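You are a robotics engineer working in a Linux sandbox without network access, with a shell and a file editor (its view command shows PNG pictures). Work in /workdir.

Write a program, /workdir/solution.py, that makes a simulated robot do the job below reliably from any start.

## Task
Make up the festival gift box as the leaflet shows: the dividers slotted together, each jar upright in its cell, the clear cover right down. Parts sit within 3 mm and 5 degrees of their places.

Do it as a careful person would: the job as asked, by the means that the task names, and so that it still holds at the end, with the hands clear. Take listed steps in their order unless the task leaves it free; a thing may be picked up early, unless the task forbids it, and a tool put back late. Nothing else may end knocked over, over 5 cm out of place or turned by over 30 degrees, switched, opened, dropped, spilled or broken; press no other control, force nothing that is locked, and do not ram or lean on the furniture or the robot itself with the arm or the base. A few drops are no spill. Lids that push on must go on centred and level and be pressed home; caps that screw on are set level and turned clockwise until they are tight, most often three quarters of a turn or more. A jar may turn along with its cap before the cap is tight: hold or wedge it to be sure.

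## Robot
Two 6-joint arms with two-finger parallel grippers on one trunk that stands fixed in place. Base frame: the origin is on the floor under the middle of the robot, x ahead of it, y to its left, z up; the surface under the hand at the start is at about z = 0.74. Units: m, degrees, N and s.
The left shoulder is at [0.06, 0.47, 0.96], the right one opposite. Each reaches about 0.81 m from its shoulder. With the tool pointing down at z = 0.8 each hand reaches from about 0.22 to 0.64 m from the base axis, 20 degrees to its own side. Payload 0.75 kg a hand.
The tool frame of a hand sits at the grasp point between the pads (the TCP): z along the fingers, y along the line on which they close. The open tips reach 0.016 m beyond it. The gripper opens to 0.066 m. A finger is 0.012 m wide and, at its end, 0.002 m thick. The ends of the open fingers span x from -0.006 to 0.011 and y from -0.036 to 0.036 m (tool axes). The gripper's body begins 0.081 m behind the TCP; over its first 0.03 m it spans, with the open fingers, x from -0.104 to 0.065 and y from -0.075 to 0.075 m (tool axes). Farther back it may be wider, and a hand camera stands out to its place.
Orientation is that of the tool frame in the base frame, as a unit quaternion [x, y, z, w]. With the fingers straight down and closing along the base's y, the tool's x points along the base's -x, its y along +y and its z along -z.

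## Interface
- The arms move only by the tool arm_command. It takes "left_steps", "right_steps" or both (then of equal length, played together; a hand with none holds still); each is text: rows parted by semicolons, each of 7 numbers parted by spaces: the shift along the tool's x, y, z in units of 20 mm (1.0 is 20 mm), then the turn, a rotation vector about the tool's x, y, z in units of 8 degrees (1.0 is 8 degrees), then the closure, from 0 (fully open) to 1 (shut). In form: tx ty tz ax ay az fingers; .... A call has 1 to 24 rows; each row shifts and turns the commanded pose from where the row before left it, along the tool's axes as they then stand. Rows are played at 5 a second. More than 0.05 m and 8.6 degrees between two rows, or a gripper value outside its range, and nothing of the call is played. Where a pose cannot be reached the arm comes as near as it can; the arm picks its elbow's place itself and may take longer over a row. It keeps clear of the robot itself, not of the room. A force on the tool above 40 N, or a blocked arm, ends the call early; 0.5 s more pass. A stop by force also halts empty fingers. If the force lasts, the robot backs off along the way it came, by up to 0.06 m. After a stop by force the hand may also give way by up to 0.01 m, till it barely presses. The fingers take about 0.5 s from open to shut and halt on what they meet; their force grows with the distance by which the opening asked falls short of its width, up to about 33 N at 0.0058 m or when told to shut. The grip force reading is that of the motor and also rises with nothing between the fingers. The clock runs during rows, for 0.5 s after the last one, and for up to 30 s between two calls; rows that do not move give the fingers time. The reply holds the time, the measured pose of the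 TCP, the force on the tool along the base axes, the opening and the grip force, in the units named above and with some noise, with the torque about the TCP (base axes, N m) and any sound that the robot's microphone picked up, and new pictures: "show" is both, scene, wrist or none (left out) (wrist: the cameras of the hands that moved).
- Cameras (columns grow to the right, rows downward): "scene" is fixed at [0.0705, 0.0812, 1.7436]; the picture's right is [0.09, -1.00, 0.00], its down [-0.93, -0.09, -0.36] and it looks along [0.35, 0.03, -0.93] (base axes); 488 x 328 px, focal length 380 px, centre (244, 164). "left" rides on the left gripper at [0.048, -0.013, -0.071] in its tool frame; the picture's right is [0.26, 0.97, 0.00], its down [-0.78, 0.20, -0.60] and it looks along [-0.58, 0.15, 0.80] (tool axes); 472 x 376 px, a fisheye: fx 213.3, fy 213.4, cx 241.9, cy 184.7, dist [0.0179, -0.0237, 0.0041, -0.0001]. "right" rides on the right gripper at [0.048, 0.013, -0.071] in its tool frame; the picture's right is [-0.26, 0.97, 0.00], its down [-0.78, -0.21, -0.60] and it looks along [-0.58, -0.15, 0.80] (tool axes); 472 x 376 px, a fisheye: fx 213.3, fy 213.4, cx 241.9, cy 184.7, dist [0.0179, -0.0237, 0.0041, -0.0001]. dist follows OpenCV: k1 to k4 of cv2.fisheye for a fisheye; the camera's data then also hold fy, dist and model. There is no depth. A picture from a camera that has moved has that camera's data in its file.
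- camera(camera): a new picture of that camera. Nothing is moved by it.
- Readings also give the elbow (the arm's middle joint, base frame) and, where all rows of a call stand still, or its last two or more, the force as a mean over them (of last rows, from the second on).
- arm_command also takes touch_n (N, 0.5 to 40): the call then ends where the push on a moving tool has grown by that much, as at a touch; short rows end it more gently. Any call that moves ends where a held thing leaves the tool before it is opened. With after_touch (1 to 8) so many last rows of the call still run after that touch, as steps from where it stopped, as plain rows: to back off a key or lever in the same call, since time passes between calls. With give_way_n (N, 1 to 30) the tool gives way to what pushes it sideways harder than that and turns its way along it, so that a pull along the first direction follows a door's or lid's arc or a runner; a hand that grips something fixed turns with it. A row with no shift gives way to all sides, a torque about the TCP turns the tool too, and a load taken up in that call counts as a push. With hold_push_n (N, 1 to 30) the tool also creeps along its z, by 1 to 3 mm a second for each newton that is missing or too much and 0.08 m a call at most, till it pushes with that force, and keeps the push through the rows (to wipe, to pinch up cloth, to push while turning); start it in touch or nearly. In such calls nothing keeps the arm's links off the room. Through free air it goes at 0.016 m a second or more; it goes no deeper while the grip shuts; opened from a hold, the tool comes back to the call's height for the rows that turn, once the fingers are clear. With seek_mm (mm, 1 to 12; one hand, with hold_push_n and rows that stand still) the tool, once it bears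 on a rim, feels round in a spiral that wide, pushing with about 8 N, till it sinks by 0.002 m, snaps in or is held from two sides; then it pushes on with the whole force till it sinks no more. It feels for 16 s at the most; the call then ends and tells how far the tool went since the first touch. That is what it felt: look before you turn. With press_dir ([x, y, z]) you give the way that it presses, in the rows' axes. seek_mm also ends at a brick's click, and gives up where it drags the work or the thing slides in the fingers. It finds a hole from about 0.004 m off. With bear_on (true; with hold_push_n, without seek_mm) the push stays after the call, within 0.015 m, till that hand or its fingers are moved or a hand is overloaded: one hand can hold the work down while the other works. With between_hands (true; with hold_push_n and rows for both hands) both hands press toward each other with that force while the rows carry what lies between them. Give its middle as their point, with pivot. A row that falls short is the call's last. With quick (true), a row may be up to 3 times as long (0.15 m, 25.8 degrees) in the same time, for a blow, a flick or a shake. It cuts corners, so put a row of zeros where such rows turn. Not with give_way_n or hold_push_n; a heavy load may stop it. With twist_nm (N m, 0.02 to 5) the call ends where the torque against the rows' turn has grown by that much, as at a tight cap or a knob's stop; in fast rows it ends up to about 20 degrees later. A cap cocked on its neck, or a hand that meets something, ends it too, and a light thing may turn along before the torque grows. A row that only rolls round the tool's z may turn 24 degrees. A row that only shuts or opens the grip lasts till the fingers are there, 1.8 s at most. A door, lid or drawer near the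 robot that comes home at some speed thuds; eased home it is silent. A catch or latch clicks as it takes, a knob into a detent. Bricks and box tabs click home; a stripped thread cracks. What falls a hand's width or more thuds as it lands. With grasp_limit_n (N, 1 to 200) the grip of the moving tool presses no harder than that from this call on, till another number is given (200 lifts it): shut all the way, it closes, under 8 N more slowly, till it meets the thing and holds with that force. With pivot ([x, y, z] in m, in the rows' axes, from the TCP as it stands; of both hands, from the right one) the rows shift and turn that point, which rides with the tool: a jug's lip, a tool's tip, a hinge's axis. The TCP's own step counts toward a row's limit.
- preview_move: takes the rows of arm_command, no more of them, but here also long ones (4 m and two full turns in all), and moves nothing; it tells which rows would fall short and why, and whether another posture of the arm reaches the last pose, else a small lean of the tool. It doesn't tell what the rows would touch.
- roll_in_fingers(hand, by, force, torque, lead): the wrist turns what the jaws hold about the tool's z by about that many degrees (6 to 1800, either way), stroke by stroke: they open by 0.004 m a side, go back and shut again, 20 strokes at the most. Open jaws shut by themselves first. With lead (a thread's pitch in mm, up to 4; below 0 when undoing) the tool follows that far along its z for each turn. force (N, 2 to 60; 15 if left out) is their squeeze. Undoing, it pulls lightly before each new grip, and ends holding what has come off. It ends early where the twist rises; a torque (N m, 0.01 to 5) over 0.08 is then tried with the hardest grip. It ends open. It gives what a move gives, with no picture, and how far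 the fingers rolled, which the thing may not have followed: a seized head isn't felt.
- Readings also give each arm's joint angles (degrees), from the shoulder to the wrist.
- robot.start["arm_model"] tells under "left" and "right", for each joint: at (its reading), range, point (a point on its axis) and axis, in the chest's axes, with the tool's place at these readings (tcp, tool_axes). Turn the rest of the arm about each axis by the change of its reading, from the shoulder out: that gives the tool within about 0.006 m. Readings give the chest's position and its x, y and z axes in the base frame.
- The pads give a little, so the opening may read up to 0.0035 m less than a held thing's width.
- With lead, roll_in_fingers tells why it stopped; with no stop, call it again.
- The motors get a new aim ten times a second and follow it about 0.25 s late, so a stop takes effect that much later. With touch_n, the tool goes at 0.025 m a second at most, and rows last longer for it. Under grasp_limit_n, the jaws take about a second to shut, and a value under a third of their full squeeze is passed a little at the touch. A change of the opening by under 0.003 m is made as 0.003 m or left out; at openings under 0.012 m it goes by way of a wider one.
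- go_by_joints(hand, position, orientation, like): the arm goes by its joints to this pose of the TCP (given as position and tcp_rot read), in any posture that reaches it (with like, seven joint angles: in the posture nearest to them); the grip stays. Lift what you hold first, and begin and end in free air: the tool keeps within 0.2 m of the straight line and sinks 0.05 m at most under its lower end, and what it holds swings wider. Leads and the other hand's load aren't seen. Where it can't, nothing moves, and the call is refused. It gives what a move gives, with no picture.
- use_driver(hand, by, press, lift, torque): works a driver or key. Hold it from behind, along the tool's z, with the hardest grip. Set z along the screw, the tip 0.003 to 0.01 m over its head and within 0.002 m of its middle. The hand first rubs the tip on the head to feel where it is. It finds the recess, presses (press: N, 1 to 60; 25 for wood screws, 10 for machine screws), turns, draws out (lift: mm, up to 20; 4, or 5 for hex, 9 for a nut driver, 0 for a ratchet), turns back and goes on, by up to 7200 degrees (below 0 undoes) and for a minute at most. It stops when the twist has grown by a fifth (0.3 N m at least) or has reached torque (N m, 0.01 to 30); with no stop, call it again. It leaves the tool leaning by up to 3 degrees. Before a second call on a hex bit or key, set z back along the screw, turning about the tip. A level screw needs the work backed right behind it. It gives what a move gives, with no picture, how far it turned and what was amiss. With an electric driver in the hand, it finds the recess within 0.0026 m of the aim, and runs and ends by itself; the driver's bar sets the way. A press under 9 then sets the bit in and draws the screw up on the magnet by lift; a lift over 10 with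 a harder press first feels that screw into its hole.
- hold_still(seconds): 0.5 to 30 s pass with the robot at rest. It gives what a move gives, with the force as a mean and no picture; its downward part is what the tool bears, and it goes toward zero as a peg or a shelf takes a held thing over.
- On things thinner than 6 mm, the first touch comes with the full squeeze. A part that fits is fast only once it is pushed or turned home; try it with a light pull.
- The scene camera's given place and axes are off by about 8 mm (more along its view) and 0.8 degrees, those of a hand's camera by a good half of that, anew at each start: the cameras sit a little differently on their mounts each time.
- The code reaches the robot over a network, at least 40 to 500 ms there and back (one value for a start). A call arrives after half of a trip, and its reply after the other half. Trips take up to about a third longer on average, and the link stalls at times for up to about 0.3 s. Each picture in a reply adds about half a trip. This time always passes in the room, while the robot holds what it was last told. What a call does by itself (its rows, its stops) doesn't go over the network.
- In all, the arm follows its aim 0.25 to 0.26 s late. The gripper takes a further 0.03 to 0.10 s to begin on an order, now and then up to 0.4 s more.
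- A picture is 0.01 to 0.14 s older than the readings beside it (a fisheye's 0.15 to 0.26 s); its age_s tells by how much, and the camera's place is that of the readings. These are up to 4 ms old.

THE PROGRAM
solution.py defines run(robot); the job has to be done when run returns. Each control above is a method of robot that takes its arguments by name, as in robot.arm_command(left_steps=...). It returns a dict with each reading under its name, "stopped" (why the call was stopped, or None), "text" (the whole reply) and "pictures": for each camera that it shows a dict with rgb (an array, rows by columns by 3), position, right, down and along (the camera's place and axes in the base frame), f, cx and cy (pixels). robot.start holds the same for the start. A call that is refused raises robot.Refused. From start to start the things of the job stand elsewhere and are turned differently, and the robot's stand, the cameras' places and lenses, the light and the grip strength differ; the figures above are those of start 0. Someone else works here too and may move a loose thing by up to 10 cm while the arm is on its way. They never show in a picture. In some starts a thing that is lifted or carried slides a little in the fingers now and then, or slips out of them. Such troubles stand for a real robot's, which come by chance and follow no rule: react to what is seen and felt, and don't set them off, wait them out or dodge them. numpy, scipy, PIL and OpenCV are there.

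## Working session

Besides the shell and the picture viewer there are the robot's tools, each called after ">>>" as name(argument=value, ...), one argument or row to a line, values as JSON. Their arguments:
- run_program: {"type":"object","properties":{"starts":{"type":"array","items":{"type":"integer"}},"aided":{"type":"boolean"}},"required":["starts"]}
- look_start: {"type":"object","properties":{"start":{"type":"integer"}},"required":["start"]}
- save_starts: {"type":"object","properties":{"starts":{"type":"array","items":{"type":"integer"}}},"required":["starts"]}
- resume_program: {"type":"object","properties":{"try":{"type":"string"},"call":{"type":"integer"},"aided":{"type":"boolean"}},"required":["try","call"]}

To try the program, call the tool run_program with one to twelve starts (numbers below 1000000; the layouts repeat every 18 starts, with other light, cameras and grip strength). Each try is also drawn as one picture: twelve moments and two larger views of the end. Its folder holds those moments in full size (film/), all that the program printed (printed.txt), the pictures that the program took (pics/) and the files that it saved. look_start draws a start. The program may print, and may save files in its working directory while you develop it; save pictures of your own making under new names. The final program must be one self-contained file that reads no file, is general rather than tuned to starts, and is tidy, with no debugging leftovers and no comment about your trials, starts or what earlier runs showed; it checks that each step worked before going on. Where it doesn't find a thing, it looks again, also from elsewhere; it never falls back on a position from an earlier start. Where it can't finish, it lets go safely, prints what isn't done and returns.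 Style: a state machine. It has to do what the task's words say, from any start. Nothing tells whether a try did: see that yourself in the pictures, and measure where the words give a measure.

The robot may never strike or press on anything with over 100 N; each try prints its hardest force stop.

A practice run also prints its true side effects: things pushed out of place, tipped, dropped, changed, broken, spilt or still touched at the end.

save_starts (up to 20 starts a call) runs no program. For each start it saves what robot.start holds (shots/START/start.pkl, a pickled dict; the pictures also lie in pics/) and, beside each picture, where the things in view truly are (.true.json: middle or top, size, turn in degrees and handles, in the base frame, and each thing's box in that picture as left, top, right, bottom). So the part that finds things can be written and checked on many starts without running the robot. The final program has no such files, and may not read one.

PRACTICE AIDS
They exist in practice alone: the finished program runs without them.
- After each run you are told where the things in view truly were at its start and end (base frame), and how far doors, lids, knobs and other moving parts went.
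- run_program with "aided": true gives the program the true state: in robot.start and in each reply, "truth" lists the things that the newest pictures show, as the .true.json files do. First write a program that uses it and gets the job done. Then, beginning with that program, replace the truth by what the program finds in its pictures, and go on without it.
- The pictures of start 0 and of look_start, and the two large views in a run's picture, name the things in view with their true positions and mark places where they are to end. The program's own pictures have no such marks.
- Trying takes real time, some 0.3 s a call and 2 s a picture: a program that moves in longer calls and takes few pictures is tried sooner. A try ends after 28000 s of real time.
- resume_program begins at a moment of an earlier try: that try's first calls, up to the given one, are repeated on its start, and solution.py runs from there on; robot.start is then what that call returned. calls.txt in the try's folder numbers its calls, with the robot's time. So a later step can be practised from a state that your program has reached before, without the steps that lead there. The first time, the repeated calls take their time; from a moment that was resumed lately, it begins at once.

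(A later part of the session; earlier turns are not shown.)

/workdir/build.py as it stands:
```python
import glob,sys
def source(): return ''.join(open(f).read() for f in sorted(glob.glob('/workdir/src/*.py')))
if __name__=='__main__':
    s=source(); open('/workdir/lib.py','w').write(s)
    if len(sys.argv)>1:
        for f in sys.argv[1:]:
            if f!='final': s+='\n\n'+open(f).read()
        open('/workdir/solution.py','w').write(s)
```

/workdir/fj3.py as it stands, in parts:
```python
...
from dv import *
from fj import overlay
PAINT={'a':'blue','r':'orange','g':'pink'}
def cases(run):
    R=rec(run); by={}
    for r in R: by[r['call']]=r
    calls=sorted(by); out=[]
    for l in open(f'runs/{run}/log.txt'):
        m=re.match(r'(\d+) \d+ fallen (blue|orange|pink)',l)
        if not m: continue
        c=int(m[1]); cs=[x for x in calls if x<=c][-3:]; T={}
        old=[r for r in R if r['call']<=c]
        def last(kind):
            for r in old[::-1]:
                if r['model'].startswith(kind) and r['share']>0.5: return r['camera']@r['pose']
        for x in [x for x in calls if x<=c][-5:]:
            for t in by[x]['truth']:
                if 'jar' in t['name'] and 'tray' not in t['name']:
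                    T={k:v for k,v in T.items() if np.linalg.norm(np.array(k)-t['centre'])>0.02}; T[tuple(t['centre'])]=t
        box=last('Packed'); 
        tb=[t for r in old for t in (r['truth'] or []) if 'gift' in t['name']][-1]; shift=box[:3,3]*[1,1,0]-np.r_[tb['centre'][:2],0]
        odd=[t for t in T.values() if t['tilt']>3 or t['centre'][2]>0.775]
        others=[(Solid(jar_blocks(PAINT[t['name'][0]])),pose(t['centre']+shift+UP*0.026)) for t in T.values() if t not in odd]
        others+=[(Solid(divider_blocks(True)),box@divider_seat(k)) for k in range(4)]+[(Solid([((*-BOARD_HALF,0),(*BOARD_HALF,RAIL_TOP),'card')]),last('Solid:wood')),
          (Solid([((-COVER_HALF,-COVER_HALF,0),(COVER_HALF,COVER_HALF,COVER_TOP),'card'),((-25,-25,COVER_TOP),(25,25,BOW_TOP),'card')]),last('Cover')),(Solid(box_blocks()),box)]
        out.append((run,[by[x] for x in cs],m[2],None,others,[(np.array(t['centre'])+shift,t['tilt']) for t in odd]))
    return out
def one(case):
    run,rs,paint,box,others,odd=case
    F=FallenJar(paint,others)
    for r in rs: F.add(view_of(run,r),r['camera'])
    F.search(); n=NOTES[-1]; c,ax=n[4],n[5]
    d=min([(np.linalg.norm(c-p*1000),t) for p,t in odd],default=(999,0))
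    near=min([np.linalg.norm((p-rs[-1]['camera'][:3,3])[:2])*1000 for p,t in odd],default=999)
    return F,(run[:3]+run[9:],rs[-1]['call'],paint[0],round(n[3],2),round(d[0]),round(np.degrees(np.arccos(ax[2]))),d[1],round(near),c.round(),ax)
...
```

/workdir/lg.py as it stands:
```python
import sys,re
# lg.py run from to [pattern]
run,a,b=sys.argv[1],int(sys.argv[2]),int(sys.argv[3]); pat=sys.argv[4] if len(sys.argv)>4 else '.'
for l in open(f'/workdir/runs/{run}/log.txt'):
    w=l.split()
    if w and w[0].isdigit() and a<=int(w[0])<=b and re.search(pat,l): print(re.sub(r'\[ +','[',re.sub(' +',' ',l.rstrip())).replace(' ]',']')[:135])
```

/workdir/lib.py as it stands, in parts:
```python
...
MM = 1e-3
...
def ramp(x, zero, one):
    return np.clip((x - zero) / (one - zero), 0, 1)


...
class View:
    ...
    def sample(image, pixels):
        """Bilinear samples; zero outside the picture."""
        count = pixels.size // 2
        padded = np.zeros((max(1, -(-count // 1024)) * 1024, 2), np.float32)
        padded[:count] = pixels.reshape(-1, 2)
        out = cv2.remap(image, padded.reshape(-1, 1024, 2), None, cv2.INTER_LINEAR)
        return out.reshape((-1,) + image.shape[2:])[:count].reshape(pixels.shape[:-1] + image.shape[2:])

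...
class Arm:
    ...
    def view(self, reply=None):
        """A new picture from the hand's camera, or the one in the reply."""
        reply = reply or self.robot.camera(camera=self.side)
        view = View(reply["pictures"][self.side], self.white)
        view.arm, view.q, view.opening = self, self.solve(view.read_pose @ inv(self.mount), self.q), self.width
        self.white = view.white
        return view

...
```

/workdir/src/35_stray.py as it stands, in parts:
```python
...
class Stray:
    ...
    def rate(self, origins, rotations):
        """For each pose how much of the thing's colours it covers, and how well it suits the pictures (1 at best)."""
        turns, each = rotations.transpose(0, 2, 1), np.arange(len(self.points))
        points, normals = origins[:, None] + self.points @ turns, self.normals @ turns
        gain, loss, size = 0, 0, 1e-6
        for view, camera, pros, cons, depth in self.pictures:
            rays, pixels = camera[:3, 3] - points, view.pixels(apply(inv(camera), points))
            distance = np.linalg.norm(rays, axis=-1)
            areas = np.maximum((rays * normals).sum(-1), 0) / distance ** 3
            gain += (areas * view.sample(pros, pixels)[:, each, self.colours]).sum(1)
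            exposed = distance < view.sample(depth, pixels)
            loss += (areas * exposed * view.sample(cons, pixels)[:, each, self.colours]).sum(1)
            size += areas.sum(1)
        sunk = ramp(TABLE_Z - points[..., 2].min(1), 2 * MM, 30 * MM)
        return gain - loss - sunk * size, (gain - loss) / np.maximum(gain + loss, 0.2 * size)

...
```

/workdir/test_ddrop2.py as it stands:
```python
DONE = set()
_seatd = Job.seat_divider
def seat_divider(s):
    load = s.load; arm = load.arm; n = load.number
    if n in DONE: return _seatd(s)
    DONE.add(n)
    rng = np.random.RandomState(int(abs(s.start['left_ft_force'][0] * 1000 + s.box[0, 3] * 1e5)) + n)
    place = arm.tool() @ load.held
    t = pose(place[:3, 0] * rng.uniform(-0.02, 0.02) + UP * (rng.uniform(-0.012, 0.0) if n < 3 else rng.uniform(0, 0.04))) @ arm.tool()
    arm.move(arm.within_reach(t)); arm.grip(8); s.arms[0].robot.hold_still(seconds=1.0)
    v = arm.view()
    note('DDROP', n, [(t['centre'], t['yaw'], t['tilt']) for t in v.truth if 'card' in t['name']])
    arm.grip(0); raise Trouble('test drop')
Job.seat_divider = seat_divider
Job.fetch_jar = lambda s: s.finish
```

```bash
cd /workdir; sed -i "s/F=FallenJar(paint,others)/F=StrayJar(paint,others)/; s/F.search(); n=NOTES\[-1\]; c,ax=n\[4\],n\[5\]/F.search([]); n=NOTES[-1]; c,ax=n[3],n[4]; n=(0,0,0,n[2])/; s/(Solid(\[((\*-BOARD_HALF,0),(\*BOARD_HALF,RAIL_TOP),'card')\]),last('Solid:wood'))/(Solid(board_blocks([])),last('Solid:wood'))/" fj3.py; sed -i 's/^from fj import overlay//' fj3.py
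export OMP_NUM_THREADS=1; timeout 280 python3 fj3.py 5 | head -8 | cut -c1-400
python3 - <<'EOF'
p='src/35_stray.py'; s=open(p).read()
a=s.index("            areas = np.maximum((rays"); b=s.index("        sunk = ramp(")
s=s[:a]+'''            areas = np.maximum((rays * normals).sum(-1), 0) / distance ** 3
            behind = distance - view.sample(depth, pixels)
            gain += (areas * (behind < 8 * MM) * view.sample(pros, pixels)[:, each, self.colours]).sum(1)
            loss += (areas * (behind < 0) * view.sample(cons, pixels)[:, each, self.colours]).sum(1)
            size += areas.sum(1)
'''+s[b:]
open(p,'w').write(s)
EOF
python3 build.py; python3 fd2.py; python3 fd.py
```

```text
74 217.73810839653015
good 60 [0.1  0.17 0.42 0.42 0.44 0.46 0.48 0.49 0.56 0.57 0.58 0.61 0.66 0.66 0.66 0.68 0.7  0.7  0.7  0.71 0.71 0.72 0.72 0.72 0.73 0.73 0.74 0.75 0.76 0.76 0.77 0.77 0.79
 0.79 0.79 0.79 0.8  0.82 0.83 0.83 0.84 0.84 0.85 0.85 0.86 0.87 0.87 0.87 0.87 0.9  0.9  0.9  0.92 0.95 0.96 0.96 0.97 0.97 0.97 0.98]
wrong ratings [ 0.6   0.48  0.33  0.29  0.26  0.17 -0.55 -1.   -1.  ]
0232 406 b 0.48 36 98 90 219 [253. 372. 782.]
0233 592 b 0.74 12 89 90 198 [406. 302. 765.]
0271 278 o 0.84 9 110 90 128 [362. 222. 773.]
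02712 277 o 0.95 15 129 173 204 [387. 164. 775.]
030_start212 0 which 0 rating 1.00 err [  9.23   3.07 -15.39] yaw -1.1 tilt 90 true 4 pitch 0.3 4.8s
030_start213 0 which 0 rating 1.00 err [ 17.36  -3.52 -19.56] yaw -3.1 tilt 87 true 5 pitch 0.4 5.1s
030_start215 0 which 0 rating 0.63 err [ 1.03 -1.8   2.83] yaw 1.6 tilt 2 true 0 pitch 1.5 4.9s
030_start214 3 which 3 rating 1.00 err [ 14.76   1.91 -14.43] yaw -0.9 tilt 87 true 0 pitch 0.7 5.4s
030_start217 2 which 2 rating 0.74 err [-0.11 -0.23  2.92] yaw 0.4 tilt 4 true 0 pitch -1.1 4.9s
030_start216 0 which 0 rating 1.00 err [  8.35   0.35 -20.5 ] yaw -3.7 tilt 88 true 3 pitch 0.6 5.3s
029_start1 2 which 2 rating 1.00 err [-1.14 -1.53 -8.02] yaw 1.7 tilt 87 true 62 pitch 0.5 4.8s
029_start1 0 which 0 rating 0.55 err [ 0.48 -1.67  0.5 ] yaw 1.3 tilt 4 true 9 pitch -3.3 5.0s
029_start1 3 which 3 rating 0.93 err [-0.23 -3.1  -0.72] yaw 1.3 tilt 70 true 67 pitch -0.2 5.6s
029_start1 1 which 0 rating 0.64 err [ 0.21 -2.81  1.37] yaw 1.5 tilt 6 true 3 pitch -3.3 6.1s
029_start14 0 which 0 rating 0.59 err [ 1.04 -0.8   0.71] yaw -0.7 tilt 3 true 0 pitch 0.1 6.0s
029_start14 2 which 2 rating 0.65 err [ 0.87 -0.96  0.59] yaw 0.0 tilt 1 true 1 pitch 0.1 5.7s
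029_start14 1 which 1 rating 0.53 err [ 0.05 -1.06  1.54] yaw 0.3 tilt 4 true 0 pitch 0.1 7.0s
029_start14 3 which 3 rating 0.86 err [ 0.89 -1.07 -9.66] yaw -0.3 tilt 85 true 62 pitch -3.5 7.2s
029_start17 0 which 0 rating 0.83 err [-0.87 -1.68 -3.74] yaw -1.1 tilt 58 true 54 pitch 0.7 7.0s
029_start17 2 which 2 rating 0.97 err [-0.05 -0.23 -6.03] yaw 0.6 tilt 74 true 62 pitch 0.3 6.8s
029_start17 1 which 1 rating 0.63 err [-10.09  31.07  19.43] yaw 0.4 tilt 66 true 2 pitch -0.5 8.0s
029_start17 3 which 0 rating 0.76 err [ 2.68 -5.71  7.29] yaw 3.4 tilt 70 true 64 pitch -6.0 8.8s
029_start6 0 which 0 rating 0.90 err [-0.25 -3.46  0.36] yaw 0.3 tilt 68 true 62 pitch -0.4 7.7s
029_start6 2 which 2 rating 1.00 err [-1.47 -1.68 -5.63] yaw 1.0 tilt 62 true 90 pitch 0.6 8.7s
029_start6 1 which 0 rating 0.79 err [1.56 0.9  9.29] yaw -2.9 tilt 80 true 63 pitch 5.4 6.6s
029_start6 3 which 0 rating 0.79 err [ 6.11 -0.37 12.92] yaw -5.8 tilt 88 true 64 pitch 10.1 6.2s
```

```bash
cd /workdir; export OMP_NUM_THREADS=1; python3 - <<'EOF'
p='src/35_stray.py'; s=open(p).read()
a=s.index("            areas = np.maximum((rays"); b=s.index("        sunk = ramp(")
s=s[:a]+'''            areas = np.maximum((rays * normals).sum(-1), 0) / distance ** 3
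            exposed = areas * (distance < view.sample(depth, pixels) + 2 * MM)
            gain += (exposed * view.sample(pros, pixels)[:, each, self.colours]).sum(1)
            loss += (exposed * view.sample(cons, pixels)[:, each, self.colours]).sum(1)
            size += areas.sum(1)
'''+s[b:]
open(p,'w').write(s)
EOF
python3 build.py; python3 fd2.py; python3 fd.py; timeout 300 python3 fj3.py 5 | head -12 | cut -c1-400
```

```text
030_start212 0 which 0 rating 0.72 err [0.24 2.14 4.15] yaw -0.3 tilt 1 true 4 pitch 0.8 5.5s
030_start213 0 which 0 rating 0.73 err [ 1.31 -0.6   1.65] yaw 0.3 tilt 5 true 5 pitch 2.2 5.6s
030_start215 0 which 0 rating 0.63 err [ 1.05 -1.76  2.78] yaw 1.6 tilt 2 true 0 pitch 1.3 5.6s
030_start214 3 which 3 rating 0.76 err [1.96 2.74 0.1 ] yaw -1.4 tilt 4 true 0 pitch -0.1 5.7s
030_start217 2 which 2 rating 0.73 err [-0.6  -0.05  3.71] yaw 1.1 tilt 5 true 0 pitch -0.1 5.6s
030_start216 0 which 0 rating 0.58 err [ 0.4   1.97 -1.06] yaw -1.3 tilt 4 true 3 pitch 3.3 5.7s
029_start1 0 which 0 rating 0.54 err [ 0.59 -1.61  0.68] yaw 1.2 tilt 4 true 9 pitch -3.0 6.0s
029_start1 2 which 2 rating 0.66 err [-0.95 -1.97 -5.39] yaw 2.0 tilt 87 true 62 pitch -0.1 6.3s
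029_start1 1 which 0 rating 0.64 err [ 0.34 -2.46  1.86] yaw 1.5 tilt 6 true 3 pitch -2.6 5.3s
029_start1 3 which 3 rating 0.93 err [-0.31 -3.1  -0.59] yaw 1.1 tilt 70 true 67 pitch -0.4 5.2s
029_start14 0 which 0 rating 0.59 err [ 1.01 -1.46  0.85] yaw -0.6 tilt 3 true 0 pitch 0.1 5.3s
029_start14 2 which 2 rating 0.65 err [ 0.87 -0.96  0.59] yaw 0.0 tilt 1 true 1 pitch 0.1 5.2s
029_start14 3 which 3 rating 0.77 err [ 0.72 -1.57 -4.85] yaw -0.3 tilt 83 true 62 pitch -5.7 5.2s
029_start14 1 which 1 rating 0.53 err [ 0.05 -1.06  1.54] yaw 0.3 tilt 4 true 0 pitch 0.1 5.4s
029_start17 2 which 2 rating 0.91 err [-0.24 -1.66  2.5 ] yaw 0.8 tilt 69 true 62 pitch 0.2 5.6s
029_start17 0 which 0 rating 0.77 err [0.76 0.15 0.54] yaw 0.6 tilt 57 true 54 pitch -2.6 5.9s
029_start17 3 which 0 rating 0.76 err [ 2.63 -5.89  7.39] yaw 3.3 tilt 69 true 64 pitch -5.8 5.5s
029_start17 1 which 1 rating 0.63 err [-10.09  31.07  19.43] yaw 0.4 tilt 66 true 2 pitch -0.5 6.0s
029_start6 0 which 0 rating 0.90 err [-0.26 -3.5   0.43] yaw 0.3 tilt 68 true 62 pitch -0.2 5.9s
029_start6 2 which 2 rating 0.96 err [-1.86 -3.49  1.95] yaw 0.8 tilt 83 true 90 pitch 1.0 5.5s
029_start6 1 which 0 rating 0.79 err [1.56 0.65 9.21] yaw -2.9 tilt 81 true 63 pitch 5.8 5.7s
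029_start6 3 which 0 rating 0.79 err [ 6.09 -0.57 13.2 ] yaw -5.6 tilt 87 true 64 pitch 9.7 5.8s
74 257.55168318748474
good 61 [0.1  0.17 0.4  0.42 0.43 0.46 0.48 0.48 0.49 0.56 0.56 0.57 0.58 0.65 0.65 0.66 0.68 0.68 0.69 0.7  0.7  0.71 0.72 0.72 0.72 0.72 0.73 0.74 0.75 0.76 0.76 0.77 0.77
 0.78 0.79 0.79 0.79 0.8  0.82 0.83 0.83 0.84 0.85 0.85 0.85 0.86 0.86 0.86 0.87 0.87 0.89 0.89 0.91 0.92 0.95 0.95 0.96 0.97 0.97 0.97 0.98]
wrong ratings [ 0.48  0.14  0.08  0.03 -0.55 -1.   -1.  ]
0232 406 b 0.48 36 98 90 219 [253. 372. 782.]
0233 592 b 0.74 12 89 90 198 [406. 302. 765.]
0271 278 o 0.84 9 110 90 128 [362. 222. 773.]
02712 277 o 0.93 14 129 173 204 [386. 165. 776.]
02712 284 o 0.98 12 136 173 187 [387. 167. 775.]
02714 400 o 0.92 18 58 22 270 [514. 277. 781.]
```

```bash
cd /workdir; sed -i 's/    arm.grip(0); raise Trouble/    arm.rise(20); arm.grip(0); raise Trouble/' test_ddrop2.py; python3 build.py dbg.py test_ddrop2.py
```

```text
(no output)
```

>>> run_program(
  starts=[212,213,218,219],
  aided=true,
)

```text
start 212: the program ran to its end; ended at 638 s after 331 calls; force stops 0; side effects: none; picture: runs/031_start212/film.png
truly, at the start (base frame, m): gift box middle [0.493, 0.009, 0.757], turned -91.0 degrees; card divider middle [0.268, -0.236, 0.764], turned -86.0 degrees; card divider middle [0.302, -0.233, 0.764], turned -86.0 degrees; card divider middle [0.337, -0.231, 0.764], turned -86.0 degrees; card divider middle [0.372, -0.228, 0.764], turned -86.0 degrees; aloo sev jar middle [0.402, 0.293, 0.77], turned -115.0 degrees; ratlami sev jar middle [0.471, 0.361, 0.77], turned -78.0 degrees; aloo sev jar middle [0.335, 0.361, 0.77], turned -91.0 degrees; ratlami sev jar middle [0.334, 0.225, 0.77], turned -104.0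 degrees; gathiya jar middle [0.469, 0.213, 0.77], turned -82.0 degrees; ratlami sev jar middle [0.47, 0.293, 0.77], turned -80.0 degrees; aloo sev jar middle [0.334, 0.293, 0.77], turned -93.0 degrees; ratlami sev jar middle [0.402, 0.225, 0.77], turned -106.0 degrees; aloo sev jar middle [0.403, 0.361, 0.77], turned -69.0 degrees; clear cover middle [0.54, -0.306, 0.787], turned 88.0 degrees; divider board middle [0.417, -0.225, 0.749], turned -86.0 degrees
truly, at the end (base frame, m): 
Setback: test drop
Setback: test drop
Setback: test drop
Setback: test drop
Setback: a thing is not where it was
Not done: the pink jar is not in its place in cell (0, 0); the orange jar is not in its place in cell (0, -1); the orange jar is not in its place in cell (1, 0); the orange jar is not in its place in cell (-1, 0); the orange jar is not in its place in cell (0, 1); the blue jar is not in its place in cell (1, -1); the blue jar is not in its place in cell (-1, -1); the blue jar is not in its place in cell (1, 1); the blue jar is not in its place in cell (-1, 1); the cover is not right down
real 755 cpu 114

start 213: the program ran to its end; ended at 373 s after 153 calls; force stops 0; side effects: none; picture: runs/031_start213/film.png
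truly, at the start (base frame, m): gift box middle [0.517, 0.046, 0.757], turned -86.0 degrees; card divider middle [0.335, -0.219, 0.764], turned -95.0 degrees; card divider middle [0.37, -0.222, 0.764], turned -95.0 degrees; card divider middle [0.404, -0.224, 0.764], turned -95.0 degrees; card divider middle [0.439, -0.227, 0.764], turned -95.0 degrees; aloo sev jar middle [0.466, 0.291, 0.77], turned -118.0 degrees; ratlami sev jar middle [0.538, 0.355, 0.77], turned -81.0 degrees; aloo sev jar middle [0.402, 0.363, 0.77], turned -94.0 degrees; ratlami sev jar middle [0.394, 0.227, 0.77], turned -107.0 degrees; gathiya jar middle [0.53, 0.219, 0.77], turned -70.0 degrees; ratlami sev jar middle [0.534, 0.287, 0.77], turned -83.0 degrees; aloo sev jar middle [0.398, 0.295, 0.77], turned -96.0 degrees; ratlami sev jar middle [0.462, 0.223, 0.77], turned -109.0 degrees; aloo sev jar middle [0.47, 0.359, 0.77], turned -72.0 degrees; clear cover middle [0.557, -0.236, 0.789], turned -95.0 degrees; jar tray middle [0.466, 0.291, 0.746], turned -93.0 degrees
truly, at the end (base frame, m): gift box middle [0.409, 0.039, 0.757], turned -83.0 degrees; card divider middle [0.293, -0.226, 0.741], turned -98.0 degrees; card divider middle [0.405, 0.065, 0.759], turned -173.0 degrees; card divider middle [0.404, -0.224, 0.764], turned -95.0 degrees; card divider middle [0.439, -0.227, 0.764], turned -95.0 degrees; aloo sev jar middle [0.466, 0.291, 0.77], turned -118.0 degrees; ratlami sev jar middle [0.538, 0.355, 0.77], turned -81.0 degrees; aloo sev jar middle [0.402, 0.363, 0.77], turned -94.0 degrees; ratlami sev jar middle [0.394, 0.227, 0.77], turned -107.0 degrees; gathiya jar middle [0.53, 0.219, 0.77], turned -70.0 degrees; ratlami sev jar middle [0.534, 0.287, 0.77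], turned -83.0 degrees; aloo sev jar middle [0.398, 0.295, 0.77], turned -96.0 degrees; ratlami sev jar middle [0.462, 0.223, 0.77], turned -109.0 degrees; aloo sev jar middle [0.47, 0.359, 0.77], turned -72.0 degrees; clear cover middle [0.557, -0.236, 0.789], turned -95.0 degrees; jar tray middle [0.466, 0.291, 0.746], turned -93.0 degrees
Setback: a thing is not where it was
Setback: test drop
Setback: a divider has fallen flat
Setback: a thing is not where it was
Setback: a thing is not where it was
Setback: a divider has fallen flat
Setback: a divider has fallen flat
Not done: divider 2 is not seated; divider 3 is not seated; divider 4 is not seated; the pink jar is not in its place in cell (0, 0); the orange jar is not in its place in cell (0, -1); the orange jar is not in its place in cell (1, 0); the orange jar is not in its place in cell (-1, 0); the orange jar is not in its place in cell (0, 1); the blue jar is not in its place in cell (1, -1); the blue jar is not in its place in cell (-1, -1); the blue jar is not in its place in cell (1, 1); the blue jar is not in its place in cell (-1, 1); the cover is not right down
real 398 cpu 75

start 218: the program ran to its end; ended at 1006 s after 432 calls; force stops 0; side effects: none; picture: runs/031_start218/film.png
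truly, at the start (base frame, m): gift box middle [0.484, 0.145, 0.757], turned 1.0 degrees; card divider middle [0.278, -0.116, 0.764], turned -89.0 degrees; card divider middle [0.313, -0.116, 0.764], turned -89.0 degrees; card divider middle [0.348, -0.115, 0.764], turned -89.0 degrees; card divider middle [0.383, -0.115, 0.764], turned -89.0 degrees; aloo sev jar middle [0.403, 0.383, 0.77], turned -114.0 degrees; ratlami sev jar middle [0.469, 0.452, 0.77], turned -77.0 degrees; aloo sev jar middle [0.333, 0.45, 0.77], turned -90.0 degrees; ratlami sev jar middle [0.336, 0.314, 0.77], turned -103.0 degrees; gathiya jar middle [0.472, 0.316, 0.77], turned -66.0 degrees; ratlami sev jar middle [0.471, 0.384, 0.77], turned -79.0 degrees; aloo sev jar middle [0.335, 0.382, 0.77], turned -92.0 degrees; ratlami sev jar middle [0.404, 0.315, 0.77], turned -105.0 degrees; aloo sev jar middle [0.401, 0.451, 0.77], turned -68.0 degrees; clear cover middle [0.519, -0.199, 0.788], turned -169.0 degrees; divider board middle [0.428, -0.114, 0.749], turned -89.0 degrees
truly, at the end (base frame, m): gift box middle [0.348, 0.102, 0.757], turned 1.0 degrees; card divider middle [0.348, 0.129, 0.759], turned 1.0 degrees; card divider middle [0.349, 0.076, 0.759], turned 0.0 degrees; card divider middle [0.322, 0.103, 0.759], turned -89.0 degrees; card divider middle [0.375, 0.102, 0.759], turned -89.0 degrees; aloo sev jar middle [0.403, 0.383, 0.77], turned -114.0 degrees; ratlami sev jar middle [0.469, 0.452, 0.77], turned -77.0 degrees; aloo sev jar middle [0.333, 0.45, 0.77], turned -90.0 degrees; ratlami sev jar middle [0.336, 0.314, 0.77], turned -103.0 degrees; gathiya jar middle [0.472, 0.316, 0.77], turned -66.0 degrees; ratlami sev jar middle [0.471, 0.384, 0.77],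 turned -79.0 degrees; aloo sev jar middle [0.335, 0.382, 0.77], turned -92.0 degrees; ratlami sev jar middle [0.404, 0.315, 0.77], turned -105.0 degrees; aloo sev jar middle [0.401, 0.451, 0.77], turned -68.0 degrees; clear cover middle [0.517, -0.2, 0.788], turned -169.0 degrees; jar tray middle [0.403, 0.383, 0.746], turned -89.0 degrees
Setback: test drop
Setback: cannot find a divider
Setback: test drop
Setback: test drop
Setback: test drop
Setback: a thing is not where it was
Not done: the pink jar is not in its place in cell (0, 0); the orange jar is not in its place in cell (0, -1); the orange jar is not in its place in cell (1, 0); the orange jar is not in its place in cell (-1, 0); the orange jar is not in its place in cell (0, 1); the blue jar is not in its place in cell (1, -1); the blue jar is not in its place in cell (-1, -1); the blue jar is not in its place in cell (1, 1); the blue jar is not in its place in cell (-1, 1); the cover is not right down
real 1167 cpu 241

start 219: the program ran to its end; ended at 403 s after 163 calls; force stops 0; side effects: none; picture: runs/031_start219/film.png
truly, at the start (base frame, m): gift box middle [0.464, 0.083, 0.757], turned -92.0 degrees; card divider middle [0.283, -0.185, 0.764], turned -82.0 degrees; card divider middle [0.318, -0.18, 0.764], turned -82.0 degrees; card divider middle [0.353, -0.176, 0.764], turned -82.0 degrees; card divider middle [0.387, -0.171, 0.764], turned -82.0 degrees; aloo sev jar middle [0.389, 0.345, 0.77], turned -106.0 degrees; ratlami sev jar middle [0.445, 0.423, 0.77], turned -69.0 degrees; aloo sev jar middle [0.311, 0.401, 0.77], turned -82.0 degrees; ratlami sev jar middle [0.333, 0.267, 0.77], turned -95.0 degrees; gathiya jar middle [0.468, 0.289, 0.77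], turned -58.0 degrees; ratlami sev jar middle [0.456, 0.356, 0.77], turned -71.0 degrees; aloo sev jar middle [0.322, 0.334, 0.77], turned -84.0 degrees; ratlami sev jar middle [0.4, 0.278, 0.77], turned -97.0 degrees; aloo sev jar middle [0.378, 0.412, 0.77], turned -60.0 degrees; clear cover middle [0.504, -0.154, 0.789], turned -82.0 degrees; divider board middle [0.432, -0.164, 0.749], turned -82.0 degrees
truly, at the end (base frame, m): gift box middle [0.349, 0.053, 0.757], turned -82.0 degrees; card divider middle [0.345, 0.079, 0.759], turned -172.0 degrees; card divider middle [0.301, -0.192, 0.76], turned -81.0 degrees; card divider middle [0.352, -0.176, 0.764], turned -82.0 degrees; card divider middle [0.387, -0.171, 0.764], turned -82.0 degrees; aloo sev jar middle [0.389, 0.345, 0.77], turned -106.0 degrees; ratlami sev jar middle [0.445, 0.423, 0.77], turned -69.0 degrees; aloo sev jar middle [0.311, 0.401, 0.77], turned -82.0 degrees; ratlami sev jar middle [0.333, 0.267, 0.77], turned -95.0 degrees; gathiya jar middle [0.468, 0.289, 0.77], turned -58.0 degrees; ratlami sev jar middle [0.456, 0.356, 0.77], turned -71.0 degrees; aloo sev jar middle [0.322, 0.334, 0.77], turned -84.0 degrees; ratlami sev jar middle [0.4, 0.278, 0.77], turned -97.0 degrees; aloo sev jar middle [0.378, 0.412, 0.77], turned -60.0 degrees; clear cover middle [0.504, -0.154, 0.789], turned -82.0 degrees; jar tray middle [0.389, 0.345, 0.746], turned -81.0 degrees
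Setback: test drop
Setback: test drop
Setback: a divider has fallen flat
Setback: a thing is not where it was
Setback: a thing is not where it was
Setback: a divider has fallen flat
Not done: divider 2 is not seated; divider 3 is not seated; divider 4 is not seated; the pink jar is not in its place in cell (0, 0); the orange jar is not in its place in cell (0, -1); the orange jar is not in its place in cell (1, 0); the orange jar is not in its place in cell (-1, 0); the orange jar is not in its place in cell (0, 1); the blue jar is not in its place in cell (1, -1); the blue jar is not in its place in cell (-1, -1); the blue jar is not in its place in cell (1, 1); the blue jar is not in its place in cell (-1, 1); the cover is not right down
real 422 cpu 74
```

```bash
cd /workdir; for s in 212 213 218 219; do echo == $s; python3 lg.py 031_start$s 0 999 "DDROP|fallen|refined|TROUBLE|grip|CRASH" | cut -c1-140 | head -34; done
```

```text
== 212
21 54 grip 7.7
35 84 grip 1.8
40 91 DDROP 0 [([0.268, -0.235, 0.764], -86.0, 1), ([0.302, -0.233, 0.764], -86.0, 0), ([0.337, -0.231, 0.764], -86.0, 180), ([0.372, -
42 94 TROUBLE test drop
57 133 fallen gold 0.65 [266.68 -238.6 769.95] [-0.12 -0.01 0.99]
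57 133 fallen at [266.68 -238.6 769.95] [-0.12 -0.01 0.99]
59 144 refined 0.54 [268.2 -237.1 765.04]
61 147 refined 0.57 [268.3 -237.41 764.41]
64 151 refined 0.59 [268.16 -237.51 764.4]
65 154 grip 1.8
111 219 grip 1.8
116 226 DDROP 1 [([0.33, 0.066, 0.759], -179.0, 0), ([0.301, -0.231, 0.768], -86.0, 3), ([0.338, -0.23, 0.764], -86.0, 172), ([0.372, -
118 230 TROUBLE test drop
133 268 fallen gold 0.72 [301.68 -235.78 769.39] [-0.03 -0.05 1.]
133 268 fallen at [301.68 -235.78 769.39] [-0.03 -0.05 1.]
135 279 refined 0.65 [301.89 -235.8 768.75]
137 282 refined 0.61 [301.5 -235.16 769.63]
141 288 refined 0.59 [301.62 -236.17 768.68]
142 290 grip 1.8
182 347 grip 1.8
187 353 DDROP 2 [([0.33, 0.065, 0.759], -178.0, 0), ([0.332, 0.012, 0.759], -178.0, 0), ([0.336, -0.216, 0.769], -86.0, 177), ([0.373, 
189 357 TROUBLE test drop
205 395 fallen gold 0.81 [336.87 -219.54 769.14] [0.05 0.03 -1.]
205 395 fallen at [336.87 -219.54 769.14] [0.05 0.03 -1.]
207 407 refined 0.69 [336.66 -219.65 768.9]
209 409 refined 0.65 [336.4 -221.78 769.33]
211 412 refined 0.63 [336.2 -221.23 769.47]
212 415 grip 2.0
250 468 grip 2.2
255 475 DDROP 3 [([0.329, 0.064, 0.759], -179.0, 0), ([0.33, 0.011, 0.759], -179.0, 0), ([0.302, 0.037, 0.759], -89.0, 180), ([0.373, -
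257 478 TROUBLE test drop
272 517 fallen gold 0.8 [373.3 -246.82 769.68] [-0.26 0.02 0.97]
272 517 fallen at [373.3 -246.82 769.68] [-0.26 0.02 0.97]
274 528 refined 0.27 [372.01 -245.47 767.67]
== 213
16 51 TROUBLE a thing is not where it was
27 73 grip 7.7
41 104 grip 2.2
46 112 DDROP 0 [([0.335, -0.23, 0.773], -95.0, 5), ([0.37, -0.222, 0.764], -95.0, 0), ([0.404, -0.224, 0.764], -95.0, 180), ([0.439, -0
48 116 TROUBLE test drop
64 158 fallen gold 0.6 [296.28 -223.24 741.98] [0.98 -0.14 -0.14]
64 158 fallen at [296.28 -223.24 741.98] [0.98 -0.14 -0.14]
64 158 TROUBLE a divider has fallen flat
77 187 grip 2.2
114 250 TROUBLE a thing is not where it was
120 265 TROUBLE a thing is not where it was
131 293 fallen gold 0.47 [294.44 -222.95 743.74] [0.95 -0.13 0.27]
138 319 fallen gold 0.41 [296.14 -222.75 741.89] [0.99 -0.15 -0.03]
138 319 fallen at [296.14 -222.75 741.89] [0.99 -0.15 -0.03]
138 319 TROUBLE a divider has fallen flat
149 357 fallen gold 0.55 [296.51 -222.41 742.42] [0.98 -0.14 -0.14]
149 357 fallen at [296.51 -222.41 742.42] [0.98 -0.14 -0.14]
149 357 TROUBLE a divider has fallen flat
== 218
24 57 grip 7.6
37 82 grip 1.8
42 89 DDROP 0 [([0.277, -0.117, 0.764], -89.0, 8), ([0.313, -0.116, 0.764], -89.0, 0), ([0.348, -0.116, 0.764], -89.0, 180), ([0.383, -
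44 93 TROUBLE test drop
60 135 fallen gold 0.28 [276.34 -121.45 763.63] [0. 0.04 1.]
67 158 fallen gold 0.26 [276.29 -119.43 763.2] [-0. 0.02 1.]
74 186 fallen gold 0.62 [272.09 -119. 763.88] [0.26 0.01 0.96]
81 209 fallen gold 0.23 [275.69 -118.86 763.59] [-0.03 -0. -1.]
89 242 fallen gold 0.43 [275.34 -136.27 748.29] [0.97 0. 0.24]
97 270 fallen gold 0.26 [276.54 -119.12 762.34] [-0.01 0. 1.]
104 300 fallen gold 0.0 [351.06 165.36 756.67] [-0.02 0.5 0.87]
112 329 fallen gold 0.74 [277.69 -107.71 769.65] [0.16 -0.12 0.98]
120 358 fallen gold 0.29 [276.53 -120.54 763.08] [0.01 0.01 1.]
127 385 fallen gold 0.47 [266.63 -124.68 760.04] [0.95 -0.02 0.31]
134 410 fallen gold 0.25 [276.62 -122.15 763.39] [-0.01 0.01 1.]
141 439 fallen gold 0.21 [281.11 -126.9 775.9] [0.8 0. 0.61]
141 439 TROUBLE cannot find a divider
157 478 grip 1.8
200 547 grip 2.1
205 554 DDROP 1 [([0.349, 0.126, 0.759], 1.0, 0), ([0.312, -0.132, 0.769], -89.0, 8), ([0.348, -0.116, 0.764], -89.0, 180), ([0.383, -0
207 558 TROUBLE test drop
224 601 fallen gold 0.47 [312.35 -135.16 770.43] [0.08 -0.06 -1.]
224 601 fallen at [312.35 -135.16 770.43] [0.08 -0.06 -1.]
229 621 refined 0.45 [311.64 -133.71 770.32]
231 624 refined 0.46 [312.21 -133.58 769.6]
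235 630 refined 0.48 [312.14 -130.56 769.18]
236 633 grip 1.8
278 700 grip 2.1
283 706 DDROP 2 [([0.347, 0.129, 0.759], 0.0, 0), ([0.347, 0.075, 0.759], 0.0, 0), ([0.345, -0.121, 0.769], -89.0, 177), ([0.38, -0.115
285 710 TROUBLE test drop
300 748 fallen gold 0.85 [345.22 -122.95 770.69] [0.05 -0.03 -1.]
300 748 fallen at [345.22 -122.95 770.69] [0.05 -0.03 -1.]
302 759 refined 0.79 [345.48 -122.79 769.96]
304 762 refined 0.79 [345.41 -124.67 770.23]
== 219
22 60 grip 7.5
36 94 grip 2.1
41 102 DDROP 0 [([0.282, -0.169, 0.769], -82.0, 5), ([0.318, -0.18, 0.764], -82.0, 0), ([0.353, -0.176, 0.764], -82.0, 180), ([0.387, -
43 106 TROUBLE test drop
59 148 fallen gold 0.57 [283.72 -175.59 768.61] [0.01 -0.08 1.]
59 148 fallen at [283.72 -175.59 768.61] [0.01 -0.08 1.]
61 160 refined 0.54 [283.7 -174.82 768.56]
63 163 refined 0.53 [283.6 -174.63 768.73]
66 168 refined 0.53 [283.77 -174.81 768.37]
67 171 grip 1.8
107 239 grip 1.8
112 246 DDROP 1 [([0.345, 0.079, 0.759], -172.0, 0), ([0.316, -0.19, 0.773], -82.0, 4), ([0.352, -0.176, 0.764], -82.0, 180), ([0.387, 
114 251 TROUBLE test drop
129 292 fallen gold 0.89 [302.2 -199.79 761.99] [0.98 0.13 0.12]
129 292 fallen at [302.2 -199.79 761.99] [0.98 0.13 0.12]
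129 292 TROUBLE a divider has fallen flat
135 311 TROUBLE a thing is not where it was
141 326 TROUBLE a thing is not where it was
152 355 fallen gold 0.41 [302.32 -197.92 760.83] [0.72 0.09 0.69]
159 380 fallen gold 0.52 [301.9 -196.08 762.43] [0.98 0.12 0.17]
159 380 fallen at [301.9 -196.08 762.43] [0.98 0.12 0.17]
159 380 TROUBLE a divider has fallen flat
```

```bash
cd /workdir; cat > build.py <<'EOF'
import ast,glob,sys
def source(): return ''.join(open(f).read() for f in sorted(glob.glob('/workdir/src/*.py')))
def stripped(s):
    drop=set()
    for n in ast.walk(ast.parse(s)):
        if isinstance(n,ast.Expr) and isinstance(n.value,ast.Call) and getattr(n.value.func,'id','')=='note':
            drop|=set(range(n.lineno,n.end_lineno+1))
    return ''.join(l for k,l in enumerate(s.splitlines(True),1) if k not in drop)
if __name__=='__main__':
    s=source(); open('/workdir/lib.py','w').write(s); open('/workdir/final.py','w').write(stripped(s))
    if sys.argv[1:]==['final']: open('/workdir/solution.py','w').write(stripped(s))
    elif len(sys.argv)>1:
        for f in sys.argv[1:]: s+='\n\n'+open(f).read()
        open('/workdir/solution.py','w').write(s)
EOF
python3 build.py dbg.py; python3 -c "import ast;ast.parse(open('final.py').read())"; grep -c "" final.py; grep -n "note\|xyy" final.py; awk 'length>120{print FILENAME": "FNR": "length}' final.py; cp -r src src_031; cat fl.py
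```

```text
2094
final.py: 908: 123
final.py: 1625: 124
final.py: 1654: 121
final.py: 1845: 124
final.py: 1885: 121
final.py: 1969: 121
import sys,re
from dv import *
for st in sys.argv[2:]:
    run=f'{sys.argv[1]}_start{st}'; L=open(f'runs/{run}/log.txt').read().split('\n')
    k=max(i for i,l in enumerate(L) if 'TESTDROP' in l); print('==',run); n=0
    for l in L[k:]:
        if re.search('TESTDROP|fallen|refined| stand |TROUBLE| grip |SHORT',l) and 'state' not in l and 'fallen at' not in l:
            n+=1
            if n<14: print('  ',re.sub(' +',' ',l)[:130])
    R=rec(run); T={}
    for r in R[-400:]:
        for t in r['truth'] or []:
            if 'jar' in t['name'] and t['tilt']>3: T[t['name'][:4]]=(r['call'],t['centre'],t['tilt'])
    print('   truth',T)
```

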